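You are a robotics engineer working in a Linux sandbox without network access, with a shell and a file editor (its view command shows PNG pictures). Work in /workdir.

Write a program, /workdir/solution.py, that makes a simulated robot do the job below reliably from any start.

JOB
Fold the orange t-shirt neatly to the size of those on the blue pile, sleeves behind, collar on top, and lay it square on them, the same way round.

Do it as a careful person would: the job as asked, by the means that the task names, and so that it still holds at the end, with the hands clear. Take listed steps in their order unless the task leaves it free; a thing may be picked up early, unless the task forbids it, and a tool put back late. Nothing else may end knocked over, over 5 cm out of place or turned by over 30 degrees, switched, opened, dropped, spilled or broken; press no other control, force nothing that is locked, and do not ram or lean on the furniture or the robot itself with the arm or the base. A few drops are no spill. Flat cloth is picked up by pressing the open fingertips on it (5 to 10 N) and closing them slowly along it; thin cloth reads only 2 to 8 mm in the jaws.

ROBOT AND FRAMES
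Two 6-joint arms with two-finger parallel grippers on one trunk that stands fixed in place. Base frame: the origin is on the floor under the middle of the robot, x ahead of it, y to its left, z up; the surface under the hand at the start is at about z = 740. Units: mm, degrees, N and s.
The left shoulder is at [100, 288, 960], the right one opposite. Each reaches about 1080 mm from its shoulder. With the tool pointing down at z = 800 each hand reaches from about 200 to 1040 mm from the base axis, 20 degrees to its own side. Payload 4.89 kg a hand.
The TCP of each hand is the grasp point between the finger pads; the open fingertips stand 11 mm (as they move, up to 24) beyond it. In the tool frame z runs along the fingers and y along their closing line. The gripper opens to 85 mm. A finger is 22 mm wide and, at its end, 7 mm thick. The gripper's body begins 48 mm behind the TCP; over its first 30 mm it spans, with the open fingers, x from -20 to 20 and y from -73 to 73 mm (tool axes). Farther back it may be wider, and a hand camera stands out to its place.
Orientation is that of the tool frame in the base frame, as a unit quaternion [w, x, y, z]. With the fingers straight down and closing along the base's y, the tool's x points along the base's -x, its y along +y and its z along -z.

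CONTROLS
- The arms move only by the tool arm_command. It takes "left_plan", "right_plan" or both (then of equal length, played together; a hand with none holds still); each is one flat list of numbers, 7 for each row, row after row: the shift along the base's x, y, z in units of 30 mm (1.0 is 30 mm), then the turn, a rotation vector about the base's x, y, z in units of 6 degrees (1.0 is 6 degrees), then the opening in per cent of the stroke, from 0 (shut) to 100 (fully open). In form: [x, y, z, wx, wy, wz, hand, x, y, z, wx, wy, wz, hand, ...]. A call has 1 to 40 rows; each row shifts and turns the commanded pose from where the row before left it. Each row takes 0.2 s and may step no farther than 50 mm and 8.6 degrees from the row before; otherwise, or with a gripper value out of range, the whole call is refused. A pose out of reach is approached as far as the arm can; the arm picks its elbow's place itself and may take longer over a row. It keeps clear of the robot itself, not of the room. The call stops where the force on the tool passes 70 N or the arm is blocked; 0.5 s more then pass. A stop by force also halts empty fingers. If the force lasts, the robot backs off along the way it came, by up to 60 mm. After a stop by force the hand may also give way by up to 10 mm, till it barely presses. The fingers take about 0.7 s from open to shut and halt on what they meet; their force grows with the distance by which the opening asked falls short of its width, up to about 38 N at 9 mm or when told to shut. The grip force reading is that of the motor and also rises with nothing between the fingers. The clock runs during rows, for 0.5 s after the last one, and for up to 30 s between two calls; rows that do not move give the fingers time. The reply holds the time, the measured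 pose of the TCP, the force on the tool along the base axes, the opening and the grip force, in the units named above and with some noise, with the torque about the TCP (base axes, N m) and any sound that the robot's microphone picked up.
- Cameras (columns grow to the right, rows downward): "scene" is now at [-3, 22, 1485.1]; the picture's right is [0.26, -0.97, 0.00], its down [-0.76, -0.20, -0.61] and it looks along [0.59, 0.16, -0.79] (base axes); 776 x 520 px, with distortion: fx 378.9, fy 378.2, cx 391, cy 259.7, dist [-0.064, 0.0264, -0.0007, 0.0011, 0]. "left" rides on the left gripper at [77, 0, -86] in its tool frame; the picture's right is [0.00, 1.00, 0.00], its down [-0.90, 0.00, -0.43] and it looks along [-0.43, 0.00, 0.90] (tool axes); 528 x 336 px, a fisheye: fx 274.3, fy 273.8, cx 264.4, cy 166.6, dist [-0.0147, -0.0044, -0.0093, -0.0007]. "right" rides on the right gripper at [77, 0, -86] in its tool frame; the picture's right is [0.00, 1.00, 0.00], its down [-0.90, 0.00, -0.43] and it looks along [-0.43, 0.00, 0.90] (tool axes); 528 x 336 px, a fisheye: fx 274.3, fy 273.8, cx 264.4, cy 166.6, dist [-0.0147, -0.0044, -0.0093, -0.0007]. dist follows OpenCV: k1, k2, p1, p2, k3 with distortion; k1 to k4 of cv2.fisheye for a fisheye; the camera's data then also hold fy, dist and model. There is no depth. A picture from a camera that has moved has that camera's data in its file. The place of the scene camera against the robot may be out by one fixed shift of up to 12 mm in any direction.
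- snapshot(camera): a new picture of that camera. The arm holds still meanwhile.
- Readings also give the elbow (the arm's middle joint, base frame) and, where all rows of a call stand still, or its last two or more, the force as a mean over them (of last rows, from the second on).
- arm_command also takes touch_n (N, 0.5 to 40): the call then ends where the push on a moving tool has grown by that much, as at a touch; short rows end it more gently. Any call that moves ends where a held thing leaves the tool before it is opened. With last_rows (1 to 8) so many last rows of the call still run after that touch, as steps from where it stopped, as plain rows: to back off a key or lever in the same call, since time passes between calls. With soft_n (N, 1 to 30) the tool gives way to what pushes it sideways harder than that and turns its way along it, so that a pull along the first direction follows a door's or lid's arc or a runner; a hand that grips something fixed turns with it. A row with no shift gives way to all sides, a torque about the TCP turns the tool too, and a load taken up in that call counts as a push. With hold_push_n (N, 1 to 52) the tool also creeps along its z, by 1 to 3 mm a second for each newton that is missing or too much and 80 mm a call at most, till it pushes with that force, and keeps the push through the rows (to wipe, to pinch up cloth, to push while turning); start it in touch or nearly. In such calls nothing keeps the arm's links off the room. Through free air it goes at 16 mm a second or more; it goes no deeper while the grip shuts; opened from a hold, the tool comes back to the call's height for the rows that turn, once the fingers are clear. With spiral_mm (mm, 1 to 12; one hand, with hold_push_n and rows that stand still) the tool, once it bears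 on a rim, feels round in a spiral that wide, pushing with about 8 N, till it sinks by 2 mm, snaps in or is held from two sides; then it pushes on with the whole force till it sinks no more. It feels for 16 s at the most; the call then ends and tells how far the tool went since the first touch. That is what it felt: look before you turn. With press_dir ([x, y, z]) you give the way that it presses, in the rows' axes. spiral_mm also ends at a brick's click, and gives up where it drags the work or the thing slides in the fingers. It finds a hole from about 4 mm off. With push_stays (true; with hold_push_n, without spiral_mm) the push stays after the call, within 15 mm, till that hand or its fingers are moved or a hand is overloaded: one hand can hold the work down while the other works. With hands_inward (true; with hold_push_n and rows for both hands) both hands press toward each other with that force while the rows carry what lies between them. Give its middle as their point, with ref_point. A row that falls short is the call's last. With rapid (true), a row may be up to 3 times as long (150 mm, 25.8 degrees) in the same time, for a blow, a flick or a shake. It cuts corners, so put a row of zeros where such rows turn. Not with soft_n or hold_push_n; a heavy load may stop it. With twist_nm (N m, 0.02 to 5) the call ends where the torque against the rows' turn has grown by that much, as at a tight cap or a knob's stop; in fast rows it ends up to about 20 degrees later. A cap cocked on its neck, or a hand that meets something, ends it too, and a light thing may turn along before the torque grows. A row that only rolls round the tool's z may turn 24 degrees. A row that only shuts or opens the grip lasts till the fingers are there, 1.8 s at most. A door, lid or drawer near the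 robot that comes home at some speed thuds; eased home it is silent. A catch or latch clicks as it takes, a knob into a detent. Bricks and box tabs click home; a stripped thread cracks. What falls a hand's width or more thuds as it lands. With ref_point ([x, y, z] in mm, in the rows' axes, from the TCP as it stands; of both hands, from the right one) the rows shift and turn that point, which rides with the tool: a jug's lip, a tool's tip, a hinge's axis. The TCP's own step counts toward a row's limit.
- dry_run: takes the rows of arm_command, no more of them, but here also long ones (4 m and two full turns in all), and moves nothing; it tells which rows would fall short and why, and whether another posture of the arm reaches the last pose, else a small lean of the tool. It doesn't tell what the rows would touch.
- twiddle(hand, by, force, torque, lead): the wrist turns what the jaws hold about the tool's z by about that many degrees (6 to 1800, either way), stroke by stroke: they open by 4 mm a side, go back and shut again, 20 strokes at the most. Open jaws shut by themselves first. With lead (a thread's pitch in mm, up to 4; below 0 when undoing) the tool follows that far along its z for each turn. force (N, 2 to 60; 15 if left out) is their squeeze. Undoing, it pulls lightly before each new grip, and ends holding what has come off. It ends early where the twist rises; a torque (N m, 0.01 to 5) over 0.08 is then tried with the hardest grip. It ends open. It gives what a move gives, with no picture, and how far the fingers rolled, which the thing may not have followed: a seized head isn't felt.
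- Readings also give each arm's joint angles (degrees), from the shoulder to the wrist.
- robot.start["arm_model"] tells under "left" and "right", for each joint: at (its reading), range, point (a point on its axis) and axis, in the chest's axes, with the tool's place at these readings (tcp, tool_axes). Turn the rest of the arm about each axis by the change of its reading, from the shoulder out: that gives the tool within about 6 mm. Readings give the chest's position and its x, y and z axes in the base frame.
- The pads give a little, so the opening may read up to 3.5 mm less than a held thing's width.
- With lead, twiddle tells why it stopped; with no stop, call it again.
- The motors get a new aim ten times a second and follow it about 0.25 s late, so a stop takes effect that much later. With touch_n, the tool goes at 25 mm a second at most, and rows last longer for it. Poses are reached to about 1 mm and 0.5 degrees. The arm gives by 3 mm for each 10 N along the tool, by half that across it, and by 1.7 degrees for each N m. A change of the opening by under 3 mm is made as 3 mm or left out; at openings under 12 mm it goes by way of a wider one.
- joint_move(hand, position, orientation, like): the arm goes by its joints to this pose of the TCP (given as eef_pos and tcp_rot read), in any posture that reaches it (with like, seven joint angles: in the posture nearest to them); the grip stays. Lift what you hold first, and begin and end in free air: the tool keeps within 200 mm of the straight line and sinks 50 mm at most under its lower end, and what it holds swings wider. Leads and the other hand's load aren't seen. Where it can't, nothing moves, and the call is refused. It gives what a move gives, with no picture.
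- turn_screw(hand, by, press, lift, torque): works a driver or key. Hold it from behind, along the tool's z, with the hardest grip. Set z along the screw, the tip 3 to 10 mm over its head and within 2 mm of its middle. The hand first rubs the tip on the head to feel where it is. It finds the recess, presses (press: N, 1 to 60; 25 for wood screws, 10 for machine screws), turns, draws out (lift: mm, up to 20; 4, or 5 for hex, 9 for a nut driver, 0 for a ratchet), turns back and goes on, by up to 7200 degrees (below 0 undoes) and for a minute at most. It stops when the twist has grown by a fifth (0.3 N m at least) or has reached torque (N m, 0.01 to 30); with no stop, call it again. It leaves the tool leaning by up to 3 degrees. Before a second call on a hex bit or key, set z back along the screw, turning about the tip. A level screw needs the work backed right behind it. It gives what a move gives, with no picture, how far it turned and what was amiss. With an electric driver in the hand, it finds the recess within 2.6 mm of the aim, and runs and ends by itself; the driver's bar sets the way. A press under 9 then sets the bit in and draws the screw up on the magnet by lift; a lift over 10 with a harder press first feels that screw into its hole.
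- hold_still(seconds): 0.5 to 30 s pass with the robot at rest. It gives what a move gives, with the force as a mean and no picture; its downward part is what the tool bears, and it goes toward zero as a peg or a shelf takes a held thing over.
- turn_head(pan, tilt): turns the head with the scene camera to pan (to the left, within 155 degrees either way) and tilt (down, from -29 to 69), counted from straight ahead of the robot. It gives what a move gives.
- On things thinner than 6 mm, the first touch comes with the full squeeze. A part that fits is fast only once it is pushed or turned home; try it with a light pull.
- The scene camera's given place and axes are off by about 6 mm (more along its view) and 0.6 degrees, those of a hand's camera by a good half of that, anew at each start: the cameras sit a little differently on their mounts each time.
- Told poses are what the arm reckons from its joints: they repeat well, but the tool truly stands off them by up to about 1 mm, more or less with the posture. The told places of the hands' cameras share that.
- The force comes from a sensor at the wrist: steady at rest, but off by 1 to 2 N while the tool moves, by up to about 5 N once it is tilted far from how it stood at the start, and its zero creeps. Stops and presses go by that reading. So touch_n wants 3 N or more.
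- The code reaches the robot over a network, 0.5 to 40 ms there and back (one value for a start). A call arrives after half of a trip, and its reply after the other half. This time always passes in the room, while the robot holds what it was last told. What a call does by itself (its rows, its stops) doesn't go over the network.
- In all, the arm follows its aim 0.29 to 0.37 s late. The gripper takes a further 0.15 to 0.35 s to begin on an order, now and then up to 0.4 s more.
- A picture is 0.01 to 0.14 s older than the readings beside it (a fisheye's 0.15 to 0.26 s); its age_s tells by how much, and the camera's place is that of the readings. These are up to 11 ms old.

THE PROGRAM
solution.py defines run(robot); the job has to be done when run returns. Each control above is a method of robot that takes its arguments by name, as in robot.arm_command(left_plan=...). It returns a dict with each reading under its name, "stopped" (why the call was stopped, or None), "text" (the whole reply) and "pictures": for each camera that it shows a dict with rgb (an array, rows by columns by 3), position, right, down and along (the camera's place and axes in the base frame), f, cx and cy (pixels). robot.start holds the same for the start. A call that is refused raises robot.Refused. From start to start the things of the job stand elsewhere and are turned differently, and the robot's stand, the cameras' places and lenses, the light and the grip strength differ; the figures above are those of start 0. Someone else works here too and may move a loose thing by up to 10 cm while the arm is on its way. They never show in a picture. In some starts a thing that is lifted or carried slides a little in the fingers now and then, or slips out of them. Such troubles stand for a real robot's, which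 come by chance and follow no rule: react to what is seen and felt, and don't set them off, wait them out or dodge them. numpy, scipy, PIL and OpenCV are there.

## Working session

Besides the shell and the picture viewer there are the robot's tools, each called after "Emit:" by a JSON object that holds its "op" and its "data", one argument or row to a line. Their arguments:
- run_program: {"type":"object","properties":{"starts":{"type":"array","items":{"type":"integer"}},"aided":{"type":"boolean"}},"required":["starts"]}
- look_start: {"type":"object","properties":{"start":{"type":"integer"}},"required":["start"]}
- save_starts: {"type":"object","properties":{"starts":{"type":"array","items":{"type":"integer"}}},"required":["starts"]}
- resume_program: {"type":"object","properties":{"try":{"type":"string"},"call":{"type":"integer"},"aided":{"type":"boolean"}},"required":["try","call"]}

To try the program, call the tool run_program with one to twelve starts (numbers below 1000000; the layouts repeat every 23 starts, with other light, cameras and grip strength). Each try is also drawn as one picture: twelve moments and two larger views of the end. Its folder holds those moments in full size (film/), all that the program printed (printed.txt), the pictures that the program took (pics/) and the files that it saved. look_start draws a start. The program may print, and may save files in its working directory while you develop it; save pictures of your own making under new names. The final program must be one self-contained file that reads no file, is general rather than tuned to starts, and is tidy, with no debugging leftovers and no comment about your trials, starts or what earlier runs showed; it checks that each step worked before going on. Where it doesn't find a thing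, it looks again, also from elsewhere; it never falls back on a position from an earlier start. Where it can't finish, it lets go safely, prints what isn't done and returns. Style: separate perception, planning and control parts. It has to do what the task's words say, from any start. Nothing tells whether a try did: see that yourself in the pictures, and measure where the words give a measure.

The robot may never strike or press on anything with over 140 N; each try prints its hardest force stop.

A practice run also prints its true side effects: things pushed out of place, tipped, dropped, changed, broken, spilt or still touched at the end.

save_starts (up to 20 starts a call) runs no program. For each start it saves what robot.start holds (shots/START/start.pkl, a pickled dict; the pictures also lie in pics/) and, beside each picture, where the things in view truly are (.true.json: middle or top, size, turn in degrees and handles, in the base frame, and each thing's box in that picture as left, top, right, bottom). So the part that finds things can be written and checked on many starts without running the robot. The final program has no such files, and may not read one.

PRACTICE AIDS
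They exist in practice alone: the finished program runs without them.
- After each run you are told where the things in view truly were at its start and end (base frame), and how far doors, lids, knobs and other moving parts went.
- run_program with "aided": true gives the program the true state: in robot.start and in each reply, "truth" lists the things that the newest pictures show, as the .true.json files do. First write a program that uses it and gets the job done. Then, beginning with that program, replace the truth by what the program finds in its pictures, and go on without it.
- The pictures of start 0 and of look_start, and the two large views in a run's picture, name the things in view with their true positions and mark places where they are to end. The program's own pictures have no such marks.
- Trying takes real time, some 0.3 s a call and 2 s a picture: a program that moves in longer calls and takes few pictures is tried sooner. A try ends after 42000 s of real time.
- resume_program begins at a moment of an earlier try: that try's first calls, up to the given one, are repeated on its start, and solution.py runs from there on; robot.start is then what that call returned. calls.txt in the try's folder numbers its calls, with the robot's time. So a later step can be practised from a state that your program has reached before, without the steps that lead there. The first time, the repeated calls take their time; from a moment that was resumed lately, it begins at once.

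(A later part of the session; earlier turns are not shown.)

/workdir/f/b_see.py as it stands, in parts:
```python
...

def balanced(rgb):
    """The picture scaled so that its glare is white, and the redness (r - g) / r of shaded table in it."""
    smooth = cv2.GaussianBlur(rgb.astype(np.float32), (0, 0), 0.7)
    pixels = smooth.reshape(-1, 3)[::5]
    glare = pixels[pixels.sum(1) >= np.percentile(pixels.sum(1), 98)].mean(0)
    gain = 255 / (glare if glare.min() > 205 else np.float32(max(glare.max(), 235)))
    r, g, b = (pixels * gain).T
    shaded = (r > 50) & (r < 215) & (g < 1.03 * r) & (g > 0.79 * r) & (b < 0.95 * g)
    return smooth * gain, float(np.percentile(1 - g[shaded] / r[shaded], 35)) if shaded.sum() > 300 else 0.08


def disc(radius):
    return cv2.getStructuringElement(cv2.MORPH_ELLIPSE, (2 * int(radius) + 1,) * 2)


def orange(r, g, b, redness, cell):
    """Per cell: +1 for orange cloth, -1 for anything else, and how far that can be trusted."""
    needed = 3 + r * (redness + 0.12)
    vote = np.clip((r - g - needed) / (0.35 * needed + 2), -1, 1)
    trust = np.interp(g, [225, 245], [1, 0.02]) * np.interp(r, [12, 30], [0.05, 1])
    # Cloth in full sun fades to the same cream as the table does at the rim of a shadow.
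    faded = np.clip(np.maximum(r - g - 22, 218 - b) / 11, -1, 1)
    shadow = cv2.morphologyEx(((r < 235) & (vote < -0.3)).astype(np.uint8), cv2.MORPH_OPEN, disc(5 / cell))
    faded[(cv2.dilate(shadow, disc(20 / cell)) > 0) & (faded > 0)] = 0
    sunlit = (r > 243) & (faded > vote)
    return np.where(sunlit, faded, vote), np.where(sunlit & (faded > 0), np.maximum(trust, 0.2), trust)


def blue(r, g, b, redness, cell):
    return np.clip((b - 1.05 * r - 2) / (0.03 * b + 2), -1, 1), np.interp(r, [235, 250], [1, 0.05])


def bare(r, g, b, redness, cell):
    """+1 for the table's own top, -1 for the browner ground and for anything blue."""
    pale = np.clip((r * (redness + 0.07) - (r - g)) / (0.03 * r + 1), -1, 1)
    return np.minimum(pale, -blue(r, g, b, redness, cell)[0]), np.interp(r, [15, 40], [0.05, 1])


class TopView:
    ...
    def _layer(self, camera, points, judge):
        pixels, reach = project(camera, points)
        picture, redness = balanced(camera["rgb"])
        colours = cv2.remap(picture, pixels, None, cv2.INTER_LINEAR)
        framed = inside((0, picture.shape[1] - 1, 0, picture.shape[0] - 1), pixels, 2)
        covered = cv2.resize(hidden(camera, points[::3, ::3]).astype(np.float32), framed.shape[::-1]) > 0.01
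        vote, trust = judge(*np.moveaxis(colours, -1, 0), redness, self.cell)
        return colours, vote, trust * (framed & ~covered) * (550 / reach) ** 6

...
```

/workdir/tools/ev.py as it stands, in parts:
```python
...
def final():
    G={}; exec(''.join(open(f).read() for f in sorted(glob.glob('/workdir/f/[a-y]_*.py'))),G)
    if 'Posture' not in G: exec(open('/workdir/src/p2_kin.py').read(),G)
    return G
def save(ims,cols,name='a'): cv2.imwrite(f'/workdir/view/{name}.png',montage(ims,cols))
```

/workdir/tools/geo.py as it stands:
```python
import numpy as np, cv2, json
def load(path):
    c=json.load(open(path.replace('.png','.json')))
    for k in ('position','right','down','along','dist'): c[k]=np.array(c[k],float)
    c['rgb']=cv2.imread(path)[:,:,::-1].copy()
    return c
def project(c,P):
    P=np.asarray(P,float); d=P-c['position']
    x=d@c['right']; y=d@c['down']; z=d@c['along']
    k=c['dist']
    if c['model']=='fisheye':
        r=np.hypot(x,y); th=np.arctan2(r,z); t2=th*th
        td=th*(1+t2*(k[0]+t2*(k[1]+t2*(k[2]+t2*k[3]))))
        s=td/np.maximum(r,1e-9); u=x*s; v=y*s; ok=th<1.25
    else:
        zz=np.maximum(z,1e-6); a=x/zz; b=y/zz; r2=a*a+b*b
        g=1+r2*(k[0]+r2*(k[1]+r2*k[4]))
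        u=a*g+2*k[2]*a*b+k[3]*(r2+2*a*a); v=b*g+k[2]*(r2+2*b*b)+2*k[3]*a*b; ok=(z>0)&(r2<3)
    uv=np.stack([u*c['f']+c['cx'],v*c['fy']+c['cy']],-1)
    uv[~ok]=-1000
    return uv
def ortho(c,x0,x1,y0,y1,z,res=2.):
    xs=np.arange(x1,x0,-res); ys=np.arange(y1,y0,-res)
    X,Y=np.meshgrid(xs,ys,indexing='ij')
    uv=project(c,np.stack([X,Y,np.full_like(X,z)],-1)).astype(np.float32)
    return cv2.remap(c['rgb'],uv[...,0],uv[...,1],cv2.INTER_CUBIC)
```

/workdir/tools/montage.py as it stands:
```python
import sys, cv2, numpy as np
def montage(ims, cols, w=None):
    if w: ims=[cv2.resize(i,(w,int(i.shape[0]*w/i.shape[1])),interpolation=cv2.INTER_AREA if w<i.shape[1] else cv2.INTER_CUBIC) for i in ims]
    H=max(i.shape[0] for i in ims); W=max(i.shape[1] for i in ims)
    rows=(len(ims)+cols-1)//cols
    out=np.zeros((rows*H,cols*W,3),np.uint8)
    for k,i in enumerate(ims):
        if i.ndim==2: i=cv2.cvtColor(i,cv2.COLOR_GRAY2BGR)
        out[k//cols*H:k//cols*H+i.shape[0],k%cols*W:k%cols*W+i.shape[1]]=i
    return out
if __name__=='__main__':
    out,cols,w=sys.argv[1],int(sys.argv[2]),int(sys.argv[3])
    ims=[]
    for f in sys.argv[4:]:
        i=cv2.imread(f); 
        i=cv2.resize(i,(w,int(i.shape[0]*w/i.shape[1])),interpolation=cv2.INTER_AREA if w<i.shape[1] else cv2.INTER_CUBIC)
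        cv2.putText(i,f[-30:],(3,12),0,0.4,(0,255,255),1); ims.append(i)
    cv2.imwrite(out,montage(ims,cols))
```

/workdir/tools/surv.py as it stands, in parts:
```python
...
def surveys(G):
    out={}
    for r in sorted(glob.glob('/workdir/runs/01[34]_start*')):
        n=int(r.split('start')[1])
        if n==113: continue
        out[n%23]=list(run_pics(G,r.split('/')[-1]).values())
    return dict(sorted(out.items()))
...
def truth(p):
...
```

```bash
cd /workdir; cat tools/mock.py tools/ev.py tools/rec.py tools/surv.py; cat /tmp/c2.py /tmp/c8.py; ls runs
```

```text
"""A cheap stand-in for the robot: mass-spring cloth, drawn pictures, reach and clearance checks."""
import sys,os,pickle,json,runpy,numpy as np,cv2,time
from scipy.spatial.transform import Rotation as Rot
from scipy.spatial import Delaunay
import scipy.sparse as sp
sys.path.insert(0,'/workdir/tools')
from rec import lib
from montage import montage
K=lib('p0_head','p1_see','p2_kin'); project=K['project']; Posture=K['Posture']
TABLES=json.load(open('/workdir/tools/tables.json'))
HALF=[(12,0),(10,28),(0,58),(114,260),(197,216),(195,171),(470,170),(470,0)]
POLY=np.array(HALF+[(a,-b) for a,b in HALF[-2:0:-1]],np.float32)
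def mesh(h=30):
    pts=[]
    for a,b in zip(POLY,np.roll(POLY,-1,0)):
        n=max(1,round(np.linalg.norm(b-a)/h)); pts+=[a+(b-a)*i/n for i in range(n)]
    for i,x in enumerate(np.arange(20,470,h*.87)):
        for y in np.arange(-9,10)*h+(i%2)*h/2:
            if cv2.pointPolygonTest(POLY,(float(x),float(y)),True)>h*.55: pts.append((x,y))
    pts=np.array(pts,float); T=Delaunay(pts).simplices
    T=np.array([t for t in T if cv2.pointPolygonTest(POLY,tuple(map(float,pts[t].mean(0))),True)>1])
    E=np.unique(np.sort(np.vstack([T[:,[0,1]],T[:,[1,2]],T[:,[0,2]]]),1),axis=0)
    return pts,T,E
REST,TRI,EDG=mesh(); L0=np.linalg.norm(REST[EDG[:,0]]-REST[EDG[:,1]],axis=1); N=len(REST)
D=sp.csr_matrix((np.r_[np.ones(len(EDG)),-np.ones(len(EDG))],(np.r_[np.arange(len(EDG)),np.arange(len(EDG))],EDG.T.ravel())),shape=(len(EDG),N)); DT=D.T.tocsr()
def node(p): return int(np.argmin(np.linalg.norm(REST-p,axis=1)))
class Mock:
    class Refused(Exception): pass
    def __init__(s,n,slips=(),errors=1.):
        s.rng=np.random.default_rng(n); s.lay=n%23; s.slips=list(slips); s.issues=[]; s.film=[]; s.calls=0; s.awake=0; s.pics=0
        st=pickle.load(open(f'/workdir/shots/{s.lay}/start.pkl','rb')); T=json.load(open(f'/workdir/shots/{s.lay}/pics/000_scene.true.json'))['things']
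        s.table=TABLES[str(s.lay)]; s.pile=max((t for t in T if 'folded' in t['name']),key=lambda t:t['centre'][2]); s.pf=K['Frame'](s.pile['centre'],s.pile['yaw']-90)
        sh=[t for t in T if 'orange' in t['name']][0]; c=np.array(sh['centre'][:2]); f=K['Frame'](c,K['angle'](np.array(sh['own_corners'][3][:2])-c)-90)
        q=(REST-(200,0))*.36; q[:,1]+=22*np.exp(-np.linalg.norm(REST-(114,260),axis=1)/60); q[:,0]*=.8
        s.x=np.column_stack([f.place(q),np.full(N,742.)+s.rng.uniform(0,3,N)]); s.v=np.zeros((N,3)); s.asleep=True
        s.cams={k:{a:b for a,b in c.items() if a!='rgb'} for k,c in st['pictures'].items()}
        s.err={k:(s.rng.normal(0,3*errors,3),Rot.from_rotvec(s.rng.normal(0,.3*errors,3),degrees=True)) for k in s.cams}
        s.p={h:np.array(st[h+'_eef_pos']) for h in K['HANDS']}; s.R={h:Rot.from_quat([*st[h+'_tcp_rot'][1:],st[h+'_tcp_rot'][0]]) for h in s.p}
        s.g={h:85. for h in s.p}; s.held={h:None for h in s.p}; s.t=0.; s.rays={}; s.base={k:v for k,v in st.items() if k!='pictures'}
        s.head=st.get('head pan, tilt',[0,45]); s.start=s.reply(); s.start['pictures']={k:s.picture(k) for k in s.cams}
    def tip(s,h): return s.p[h]+23*s.R[h].apply([0,0,1])
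    def floor(s,xy):
        t=s.table; z=np.where((xy[:,0]>t[0])&(xy[:,0]<t[1])&(xy[:,1]>t[2])&(xy[:,1]<t[3]),742.,0.)
        l=s.pf.local(xy); return np.where((abs(l[:,0])<116)&(abs(l[:,1])<102),783.,z)
    def sim(s,secs,paths):
        if s.asleep and not any(v is not None for v in s.held.values()): return
        s.asleep=False; s.awake+=secs; n=int(secs/.0025); dt=secs/n
        for i in range(n):
            if i%4==0: fl=s.floor(s.x); fl=np.where(s.x[:,2]<fl-45,0,fl)
            s.v[:,2]-=9810*dt; s.v*=1-3*dt; y=s.x+s.v*dt
            for it in range(2):
                d=s.D@y; l=np.sqrt((d*d).sum(1))+1e-9; e=(l-s.L0)/l; y-=.22*(s.DT@(d*np.where(e>0,e,e*s.soft)[:,None]))
                for h,hd in s.held.items():
                    if hd is not None: a,b=paths.get(h,(s.tip(h),)*2) if h in paths else (s.tips[h],)*2; y[hd]=a+(b-a)*(i+1)/n
            if s.sheet: y+=np.outer((s.sheet[1]-y@s.sheet[0])*.05,s.sheet[0])
            pen=fl-y[:,2]; c=pen>0; mv=y[c,:2]-s.x[c,:2]; m=np.linalg.norm(mv,axis=1)+1e-9
            y[c,:2]-=mv*np.minimum(1,.7*np.minimum(pen[c],1)/m)[:,None]; y[c,2]+=np.minimum(pen[c],1.)
            s.v=(y-s.x)/dt; s.x=y
        s.soft=max(s.soft,.02) if s.x[:,2].max()>1000 else s.soft
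        if not any(v is not None for v in s.held.values()) and np.percentile(np.abs(s.v),99)<12: s.asleep=True; s.v[:]=0
    soft=0.; D,DT,L0=D,DT,L0; sheet=False
    def glue(s,on):
        s.D,s.DT,s.L0=D,DT,L0
        if on:
            q=s.x[:,:2]; T=Delaunay(q+s.rng.normal(0,.3,q.shape)).simplices; E=np.unique(np.sort(np.vstack([T[:,[0,1]],T[:,[1,2]],T[:,[0,2]]]),1),axis=0)
            l=np.linalg.norm(q[E[:,0]]-q[E[:,1]],axis=1); E=E[l<70]; s.x[:,2]=s.x[:,2].min()
            s.D=sp.csr_matrix((np.r_[np.ones(len(E)),-np.ones(len(E))],(np.r_[np.arange(len(E)),np.arange(len(E))],E.T.ravel())),shape=(len(E),N)); s.DT=s.D.T.tocsr()*.8; s.L0=l[l<70]
    def cheat(s):
        if any(v is None for v in s.held.values()):
            s.sheet=False
            if any(v is not None and s.tip(h)[2]>1150 for h,v in s.held.items()): s.soft=.02; s.glue(False)
            return
        a,b=[REST[s.held[h][0]] for h in s.p]; A,B=s.tip('left'),s.tip('right')
        if min(a[0],b[0])>420 and abs(a[1]-b[1])>250 and A[2]>1200:
            e=K['unit'](A-B)*np.sign(a[1]-b[1]); q=REST-(a+b)/2; s.x=(A+B)/2+np.outer(q[:,1],e)+np.outer(q[:,0],[0,0,1])+s.rng.normal(0,.3,(N,3)); s.v[:]=0; s.soft=.3; s.sheet=(e,q[:,1]+(A+B)/2@e)
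    def note(s,m):
        if not any(i[0]==s.calls and i[1][:12]==m[:12] for i in s.issues): s.issues.append((s.calls,m)); print('   !!!',s.calls,m)
    def check(s):
        P={h:Posture(h,s.tip(h),s.R[h]) for h in s.p}; balls={}
        for h,p in P.items():
            if p.stretch>814 or p.stretch<190: s.note(f'reach {h} {p.stretch:.0f} at {s.tip(h).round()}')
            if abs(p.roll)>172: s.note(f'roll {h} {p.roll:.0f}')
            if p.bend<.25: s.note(f'singular {h}')
            rods=p.rods(s.g[h]); balls[h]=np.array([[*c,r] for a,b,r in rods for c in np.linspace(a,b,6)])
            b=balls[h][:48]; low=(b[:,2]-b[:,3]-s.floor(b)).min()
            if low<5: s.note(f'table {h} {low:.0f}')
            if s.tip(h)[2]<s.floor(s.tip(h)[None])[0]-6: s.note(f'press {h} {s.tip(h).round()}')
            if s.pile['yaw']>0 and (balls[h][:,0]+balls[h][:,3]).max()>s.table[1]+10: s.note(f'wall {h}')
            if abs(balls[h][:,1]).max()>s.table[3 if h=='left' else 2]*K['SIDE'][h]+60: s.note(f'tree {h} {abs(balls[h][:,1]).max():.0f}')
        a,b=balls['left'],balls['right']; gap=(np.linalg.norm(a[:,None,:3]-b[None,:,:3],axis=2)-a[:,None,3]-b[None,:,3]).min()
        if gap<10: s.note(f'arms {gap:.0f}')
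    def arm_command(s,left_plan=None,right_plan=None,rapid=False,**kw):
        s.calls+=1; pl={h:np.array(p,float).reshape(-1,7) for h,p in (('left',left_plan),('right',right_plan)) if p is not None}
        n=len(next(iter(pl.values()))); assert 1<=n<=40 and all(len(p)==n for p in pl.values()); k=3 if rapid else 1
        for p in pl.values(): assert np.isfinite(p).all() and (np.linalg.norm(p[:,:3],axis=1)*30<=50*k).all() and (np.linalg.norm(p[:,3:6],axis=1)*6<=8.6*k).all() and (p[:,6]>=0).all() and (p[:,6]<=100).all(),p
        for i in range(n):
            s.tips={h:s.tip(h) for h in s.p}; paths={}; secs=.2
            for h,p in pl.items():
                r=p[i]; a=s.tip(h); s.p[h]=s.p[h]+r[:3]*30; s.R[h]=Rot.from_rotvec(r[3:6]*6,degrees=True)*s.R[h]; paths[h]=(a,s.tip(h)); g=r[6]*.85
                if abs(g-s.g[h])>3 and np.abs(r[:3]).max()<.2: secs=1.6 if g<3 else .7
                if g<3<=s.g[h]:
                    if s.soft>.25 and np.linalg.norm(s.x[:,:2]-s.x[:,:2].mean(0),axis=1).max()<195 and s.D is D: s.glue(True)
                    d=(s.x-s.tip(h)); l=d@s.R[h].as_matrix(); c=np.where((abs(l[:,0])<24)&(abs(l[:,1])<s.g[h]/2+8)&(abs(d[:,2])<22))[0]
                    s.held[h]=c[np.argsort(np.linalg.norm(d[c],axis=1))[:1 if np.ptp(REST[c],axis=0).max()<90 or s.soft==0 else 4]] if len(c) else None
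                    if s.held[h] is None: s.note(f'miss {h}')
                if g>10: s.held[h]=None
                s.g[h]=g
            s.check(); s.sim(min(secs,.4),paths); s.t+=secs
            if s.slips and s.t>s.slips[0]:
                hs=[h for h in s.p if s.held[h] is not None and s.tip(h)[2]>900]
                if hs: s.held[hs[s.rng.integers(len(hs))]]=None; s.slips.pop(0); print('   (slip)')
        s.tips={h:s.tip(h) for h in s.p}; s.sim(.5,{}); s.t+=.5; s.cheat()
        if not s.asleep: s.film.append(s.top())
        return s.reply()
    def reply(s):
        r=dict(s.base); r.update(time_s=round(s.t,1),stopped=None,text='',pictures={})
        F={h:np.zeros(3) for h in s.p}
        if all(v is not None for v in s.held.values()):
            d=s.tip('left')-s.tip('right'); rest=np.linalg.norm(REST[s.held['left']][:,None]-REST[s.held['right']][None],axis=2).min()
            T=max(0,np.linalg.norm(d)-rest+10)*.35; F['left']-=T*K['unit'](d); F['right']+=T*K['unit'](d)
            if T>30: s.note(f'tension {T:.0f}')
        for h in s.p:
            q=s.R[h].as_quat(); F[h][2]+=max(0,s.floor(s.tip(h)[None])[0]+2-s.tip(h)[2])*2.5
            r.update({h+'_eef_pos':s.p[h].round(1).tolist(),h+'_tcp_rot':[q[3],*q[:3]],h+'_wrist_force':F[h].round(1).tolist(),h+'_gripper_width':s.g[h] if s.held[h] is None else 2.2+2.2*len(s.held[h])})
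        own=[s.x[node(p)].round().tolist() for p in ((470,-170),(470,170),(114,260),(114,-260))]
        r['truth']=[dict(name='orange t-shirt',centre=s.x.mean(0).tolist(),own_corners=own,neck=s.x[node((12,0))].round().tolist(),lies_open=0,top_z=s.x[:,2].max().round()),s.pile]
        return r
    def hold_still(s,seconds): s.calls+=1; s.tips={h:s.tip(h) for h in s.p}; s.sim(min(seconds,1),{}); s.t+=seconds; return s.reply()
    def turn_head(s,pan,tilt):
        s.calls+=1; s.t+=1; R=Rot.from_euler('ZY',[pan,tilt],degrees=True); c=s.cams['scene']
        c.update(along=R.apply([1,0,0]),right=R.apply([0,-1,0]),down=R.apply([0,0,-1]),position=np.array([5.,5,1490])); return s.reply()
    def snapshot(s,camera): s.calls+=1; s.pics+=1; return dict(pictures={camera:s.picture(camera)},truth=s.reply()['truth'])
    def paint(s,im,proj):
        def poly(P,col):
            u=proj(P)
            if (u>-900).all(): cv2.fillPoly(im,[(u*8).astype(np.int32)],col,cv2.LINE_8,3)
        def line(P,col):
            u=proj(P)
            if (u>-900).all(): cv2.polylines(im,[(u*8).astype(np.int32)],False,col,2,cv2.LINE_AA,3)
        box=np.array([(-114,-100),(114,-100),(114,100),(-114,100)]); arc=np.array([(-114+70*np.sin(t),57*np.cos(t)) for t in np.linspace(0,np.pi,12)])
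        for z in (742,755,768,781): poly(np.column_stack([s.pf.place(box),[z]*4]),(45,60,90) if z<781 else (70,95,140))
        line(np.column_stack([s.pf.place(arc),[781]*12]),(45,60,95))
        u=proj(s.x); ok=(u>-900).all(1); u=(u*8).astype(np.int32)
        for t in TRI[ok[TRI].all(1)]: cv2.fillConvexPoly(im,u[t],(165,100,72),cv2.LINE_8,3)
        R=np.array([(70*np.sin(t),57*np.cos(t)) for t in np.linspace(0,np.pi,12)]); near=np.where(np.linalg.norm(REST-(30,0),axis=1)<85)[0]
        A=np.linalg.lstsq(np.column_stack([REST[near],np.ones(len(near))]),s.x[near],rcond=None)[0]
        if np.cross(A[0],A[1])[2]<-.5: line(np.column_stack([R,np.ones(12)])@A,(125,72,52))
    def picture(s,k):
        c=dict(s.cams[k])
        if k!='scene':
            R=s.R[k]; c.update(position=s.p[k]+R.apply([77,0,-86]),right=R.apply([0,1,0]),down=R.apply(K['unit']([-.9,0,-.43])),along=R.apply(K['unit']([-.43,0,.9])))
        c={a:(np.array(b,float) if isinstance(b,list) else b) for a,b in c.items()}; M=np.array([c['right'],c['down'],c['along']]); dp,dR=s.err[k]; M2=dR.as_matrix()@M
        t=dict(c,position=c['position']+dp@M,right=M2[0],down=M2[1],along=M2[2]); W,H=(776,520) if k=='scene' else (528,336)
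        if k not in s.rays:
            uv=np.stack(np.meshgrid(np.arange(W),np.arange(H)),-1).reshape(-1,1,2).astype(float); Km=np.array([[c['f'],0,c['cx']],[0,c['fy'],c['cy']],[0,0,1]])
            xy=(cv2.undistortPoints if k=='scene' else cv2.fisheye.undistortPoints)(uv,Km,np.array(c['dist'])).reshape(H,W,2); s.rays[k]=np.dstack([xy,np.ones((H,W))])
        d=s.rays[k]@M2; P=t['position']+d*((740-t['position'][2])/np.minimum(d[...,2],-1e-3))[...,None]; T=s.table
        on=(P[...,0]>T[0])&(P[...,0]<T[1])&(P[...,1]>T[2])&(P[...,1]<T[3])
        grain=cv2.remap(GRAIN,((P[...,1]+1000)/2).astype(np.float32),(P[...,0]/2).astype(np.float32),cv2.INTER_LINEAR)
        im=np.where(on[...,None],np.array([175,165,140])*(1+grain[...,None]),[125,90,68]).clip(0,255).astype(np.uint8); s.paint(im,lambda X:project(t,X)[0])
        c['rgb']=(cv2.GaussianBlur(im,(0,0),.7)+s.rng.normal(0,2,im.shape)).clip(0,255).astype(np.uint8); return c
    def top(s):
        im=np.full((220,320,3),60,np.uint8); f=lambda X:np.stack([(800-X[:,1])/5,(1250-X[:,0])/5],-1); T=s.table
        cv2.rectangle(im,*f(np.array([[T[0],T[2]],[T[1],T[3]]])).astype(int).tolist(),(175,165,140),-1); s.paint(im,f)
        for h in s.p: cv2.circle(im,f(s.tip(h)[None])[0].astype(int).tolist(),3,(255,0,0) if h=='left' else (0,200,0),-1 if s.held[h] is not None else 1)
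        cv2.putText(im,f'#{s.calls} {s.t:.0f}s',(3,12),0,.4,(255,255,255)); return im[:,:,::-1]
GRAIN=cv2.GaussianBlur(np.random.default_rng(0).normal(0,.3,(800,1000)).astype(np.float32),(0,0),2)
def run(n,slips=(),film=True,program='/workdir/solution.py'):
    os.chdir('/tmp'); G=runpy.run_path(program); m=Mock(n,slips)
    try: G['run'](m)
    finally:
        l=m.pf.local(m.x); print(f'END {n} t{m.t:.0f} awake{m.awake:.0f} pics{m.pics} along',l[:,0].min().round(),l[:,0].max().round(),'across',l[:,1].min().round(),l[:,1].max().round(),'neck',l[node((12,0))].round(),'issues',len(m.issues))
        if film: fr=m.film+[m.top()]; cv2.imwrite(f'/workdir/view/mock{n}.png',montage(fr if len(fr)<=30 else [fr[i] for i in np.linspace(0,len(fr)-1,30).astype(int)],6))
    return m
if __name__=='__main__': run(int(sys.argv[1]),[float(a) for a in sys.argv[2:]])
import sys,glob,numpy as np,cv2,pickle,os
sys.path.insert(0,'/workdir/tools')
from rec import bodies,run_pics,draw,start_pics
from surv import surveys,truth,mosaic
from montage import montage
from geo import load
np.set_printoptions(precision=2,suppress=True,linewidth=200)
def final():
    G={}; exec(''.join(open(f).read() for f in sorted(glob.glob('/workdir/f/[a-y]_*.py'))),G)
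    if 'Posture' not in G: exec(open('/workdir/src/p2_kin.py').read(),G)
    return G
def save(ims,cols,name='a'): cv2.imwrite(f'/workdir/view/{name}.png',montage(ims,cols))
"""pictures of a run with the robot's bodies attached"""
import sys,glob,pickle,os,json,numpy as np,cv2
sys.path.insert(0,'/workdir/tools')
from geo import load
def lib(*names):
    G={}; exec(''.join(open(f'/workdir/src/{n}.py').read() for n in names),G); return G
def bodies(G,rd):
    out=[]
    for h in ('left','right'):
        q=rd[h+'_tcp_rot']; R=G['Rotation'].from_quat([*q[1:],q[0]])
        out+=G['Posture'](h,np.array(rd[h+'_eef_pos'])+23*R.apply([0,0,1]),R).rods(rd[h+'_gripper_width'])
    return out
def run_pics(G,run):
    log=pickle.load(open(f'/workdir/runs/{run}/log.pkl','rb')); files=sorted(f for f in glob.glob(f'/workdir/runs/{run}/pics/*.png') if '/000_' not in f)
    out={}; i=0; rd=None
    for e in log:
        if 'snap' in e:
            c=load(files[i]); c['bodies']=bodies(G,rd); c['truth']=e['truth']; c['rd']=rd; out[os.path.basename(files[i])[:-4]]=c; i+=1
        else: rd=e
    return out
def start_pics(G,n):
    s=pickle.load(open(f'/workdir/shots/{n}/start.pkl','rb')); b=bodies(G,s)
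    for c in s['pictures'].values(): c['bodies']=b
    return s
def draw(v,shapes=(),pts=(),label='',layer=None):
    m=v.map
    im=np.dstack([128-100*np.abs(m)+200*np.clip(-m,0,1)*.3,128-100*np.abs(m)+100*np.clip(m,0,1),128-100*np.abs(m)+220*np.clip(m,0,1)]).astype(np.uint8)
    if layer is not None: im=v.layers[layer][0][:,:,::-1].clip(0,255).astype(np.uint8).copy()
    for p in shapes:
        for q in p: cv2.circle(im,tuple(((q-v.corner)/v.cell).round().astype(int)[::-1].tolist()),1,(0,255,0),-1)
    for q in pts: cv2.circle(im,tuple(((np.array(q[:2])-v.corner)/v.cell).round().astype(int)[::-1].tolist()),3,(255,255,255),-1)
    im=im[::-1,::-1].copy(); cv2.putText(im,label,(4,12),0,.42,(0,255,255)); return im
import sys,glob,numpy as np,cv2,pickle
sys.path.insert(0,'/workdir/tools')
from rec import *
from montage import montage
def surveys(G):
    out={}
    for r in sorted(glob.glob('/workdir/runs/01[34]_start*')):
        n=int(r.split('start')[1])
        if n==113: continue
        out[n%23]=list(run_pics(G,r.split('/')[-1]).values())
    return dict(sorted(out.items()))
def mosaic(v):
    W=np.array([l[2] for l in v.layers]); C=np.array([l[0] for l in v.layers]); k=W.argmax(0)
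    im=np.take_along_axis(C,k[None,...,None],0)[0]*(W.max(0)>0)[...,None]
    return im[...,::-1].astype(np.uint8).copy()
if __name__=='__main__':
    G=lib('p0_head','p1_see','p2_kin'); ims=[]
    for n,p in surveys(G).items():
        v=G['TopView'](p[:3],(100,1500,-1000,1000),judge=lambda c,w:(c[...,0]*0,c[...,0]*0+1),height=0,cell=5)
        im=mosaic(v)[::-1,::-1].copy(); cv2.putText(im,str(n),(4,16),0,.6,(0,255,255)); ims.append(im)
    cv2.imwrite('/workdir/view/a.png',montage(ims,4))
def truth(p):
    sh=pl=None
    for c in p:
        T=c['truth']; T=T['things'] if isinstance(T,dict) else T
        for t in T or []:
            if 'orange' in t['name']: sh=t
            elif t['centre'][2]>765: pl=t
    return sh,pl
import sys; sys.path.insert(0,'/workdir/tools')
from ev import *
G=final(); ims=[]
for n,p in surveys(G).items():
    sh,pl=truth(p); c=np.array(sh['centre'][:2]); k=3 if c[1]>pl['centre'][1] else 4; t=G['find_table'](p[:3])
    c0=G['TopView'](p[:3],t,t,height=15,cell=4).blob().mean(0)
    v=G['TopView']([p[k]]+p[:2],G['around'](c,190),t,height=6); pts=v.blob(); m=pts.mean(0); free=np.array([0,1 if k==3 else -1])
    far=pts[np.argmax(np.linalg.norm(pts-m,axis=1)+.25*(pts-m)@free)]; print(n,(c0-c).round(),len(pts)*4,(far-sh['own_corners'][3][:2]).round(),end=' | ')
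    ims+= [draw(v,layer=0,label=str(n)),draw(v,pts=[far])]
save(ims,8)
import sys; sys.path.insert(0,'/workdir/tools')
from ev import *
G=final(); F=G['Frame']; ims=[]
fo=G['fit_outline']; rec=[]
def spy(v,shape,*a):
    f,s=fo(v,shape,*a); rec.append((f.place(shape[0]),s)); return f,s
G['fit_outline']=spy
def ends(run,n):
    log=pickle.load(open(f'/workdir/runs/{run}/log.pkl','rb')); e=[x for x in log[:n] if 'snap' not in x and x['left_eef_pos'][2]<790 and x['right_eef_pos'][2]<790][-1]
    return {h:np.array(e[h+'_eef_pos'][:2]) for h in ('left','right')}
for run,pic,n,turn in [('007_start5',['031_right'],25,180),('007_start13',['029_right'],23,180),('006_start5',['031_right'],25,0),('006_start13',['030_right'],24,0),
    ('007_start5',['046_left','047_right'],38,0),('007_start13',['045_left','046_right'],37,0),('006_start5',['046_left','047_right'],38,180),('006_start13',['044_left','045_right'],37,180)]:
    P=run_pics(G,run); e=ends(run,n); mid=(e['left']+e['right'])/2; pics=[P[p] for p in pic]
    table=(347,1157,-696,699) if run.endswith('t5') else (400,1200,-759,642)
    v=G['TopView'](pics,table,table); rec.clear()
    c=v.blob().mean(0); turn=0 if c[0]<mid[0] else 180
    r=G['find_sleeves'](v,F(mid,turn),e); sc=[round(s,2) for _,s in rec]; print(run,pic,turn,sc)
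    ims.append(draw(v,[rec[int(np.argmax(sc))][0]],[p for p,_ in r.values()] if r else [],label=f'{run} {sc}')[:,60:560])
save(ims,3)
003_start0
004_start14
004_start15
005_start14
005_start15
006_start13
006_start5
007_start13
007_start5
008_start5
009_start5
010_start5
011_start5
012_start5
013_start100
013_start101
013_start102
013_start103
013_start92
013_start93
013_start94
013_start95
013_start96
013_start97
013_start98
013_start99
014_start104
014_start105
014_start106
014_start107
014_start108
014_start109
014_start110
014_start111
014_start112
014_start113
014_start114
015_start5
```

```bash
cd /workdir; cat > /tmp/d1.py <<'E'
import sys; sys.path.insert(0,'/workdir/tools')
from ev import *
G=final(); ims=[]
S=surveys(G)
for n in (7,8,10,15):
    p=S[n]; sh,pl=truth(p); c=np.array(sh['centre'][:2]); k=3 if c[1]>pl['centre'][1] else 4
    for i in (0,1,2,k):
        q=p[i]; sm=cv2.GaussianBlur(q['rgb'].astype(np.float32),(0,0),.7).reshape(-1,3)[::5]; gl=sm[sm.sum(1)>=np.percentile(sm.sum(1),98)].mean(0)
        im=cv2.resize(q['rgb'][:,:,::-1],(396,252)).copy(); cv2.putText(im,f'{n} {i} {gl.round()}',(4,14),0,.5,(255,0,0)); ims.append(im)
save(ims,4)
E
python3 /tmp/d1.py
```

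```text
(no output)
```

View /workdir/view/a.png

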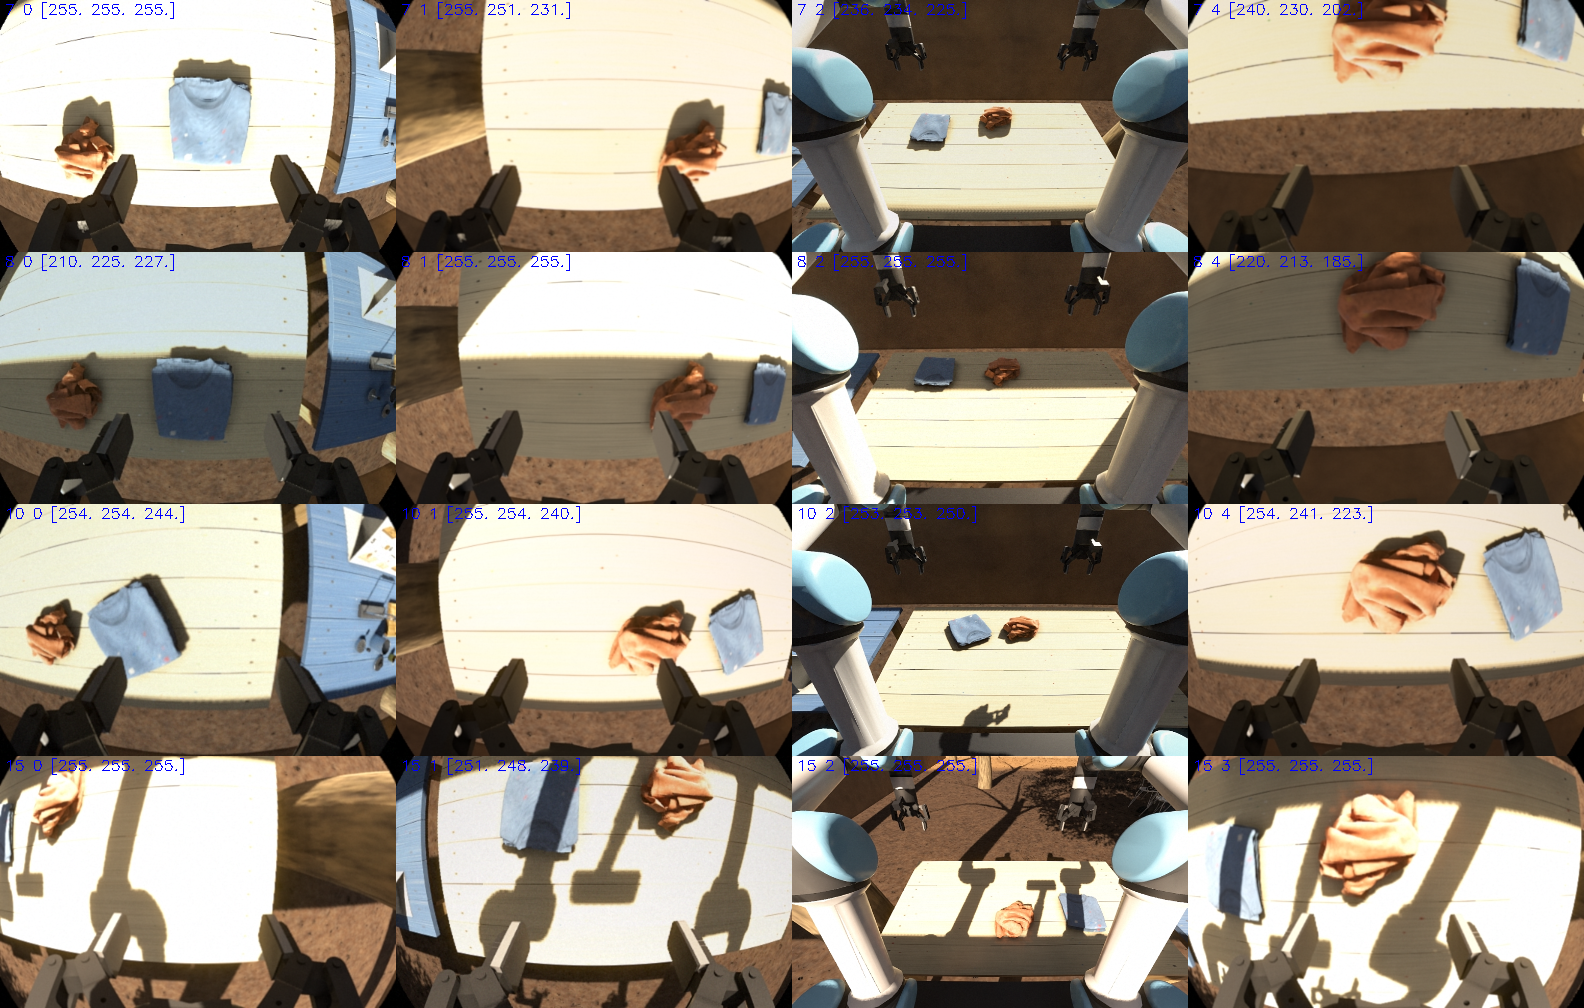

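```bash
cd /workdir; python3 - <<'E'
s=open('f/b_see.py').read()
old=s[s.index('def balanced'):s.index('def disc')]
new='''def balanced(rgb):
    """The picture scaled so that its glare is white, and the table's tone in it.

    The tone is the table's redness (r - g) / r in the shade and its blue level in the sun.
    """
    smooth = cv2.GaussianBlur(rgb.astype(np.float32), (0, 0), 0.7)
    pixels = smooth.reshape(-1, 3)[::5]
    glare = pixels[pixels.sum(1) >= np.percentile(pixels.sum(1), 98)].mean(0)
    gain = 255 / (glare if glare.min() > 205 else np.float32(max(glare.max(), 235)))
    r, g, b = (pixels * gain).T
    shaded, sunlit = (r > 50) & (r < 215) & (g < 1.03 * r) & (g > 0.79 * r) & (b < 0.95 * g), (r > 235) & (g > r - 20)
    return smooth * gain, (np.percentile(1 - g[shaded] / r[shaded], 35) if shaded.sum() > 300 else 0.08,
                           np.percentile(b[sunlit], 30) if sunlit.sum() > 300 else 230)


'''
s=s.replace(old,new)
s=s.replace('def orange(r, g, b, redness, cell):','def orange(r, g, b, tone, cell):').replace('needed = 3 + r * (redness + 0.12)','needed = 3 + r * (tone[0] + 0.12)').replace('218 - b','tone[1] - 40 - b')
s=s.replace('def blue(r, g, b, redness, cell)','def blue(r, g, b, tone, cell)').replace('def bare(r, g, b, redness, cell)','def bare(r, g, b, tone, cell)').replace('(r * (redness + 0.07)','(r * (tone[0] + 0.07)').replace('-blue(r, g, b, redness, cell)','-blue(r, g, b, tone, cell)')
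s=s.replace('picture, redness = balanced','picture, tone = balanced').replace('-1, 0), redness, self.cell)','-1, 0), tone, self.cell)')
open('f/b_see.py','w').write(s)
E
grep -n redness f/b_see.py; python3 /tmp/c2.py
```

```text
41:    The tone is the table's redness (r - g) / r in the shade and its blue level in the sun.
0 [-1. -8.] 32612 [-31.  12.] | 1 [-7.  1.] 31888 [-35.  10.] | 2 [4. 2.] 31084 [-18.  15.] | 3 [-6. -2.] 31312 [-36.  10.] | 4 [ 6. -0.] 33316 [-28.   9.] | 5 [-6.  4.] 32620 [-33.  21.] | 6 [-2.  7.] 33660 [-29.  27.] | 7 [14.  0.] 30900 [ 45. -21.] | 8 [18. -8.] 32408 [ 35. -18.] | 9 [15. -1.] 30752 [-25.  16.] | 10 [ -3. -10.] 30264 [ 30. -25.] | 11 [-2.  3.] 30964 [-29.  21.] | 12 [-1. 11.] 32420 [-19.  31.] | 13 [-0.  8.] 31440 [-30.  18.] | 14 [-6.  6.] 33452 [-34.  20.] | 15 [ 6. -3.] 31448 [72. 43.] | 16 [-5.  2.] 32088 [-35.  10.] | 17 [-1.  6.] 32244 [-32.  24.] | 18 [ 8. -1.] 33260 [ 39. -15.] | 19 [ 6. -2.] 33100 [-17.  23.] | 20 [-8. -5.] 26936 [ 31. -21.] | 22 [ 1. -3.] 32812 [-24.  24.] | 
```

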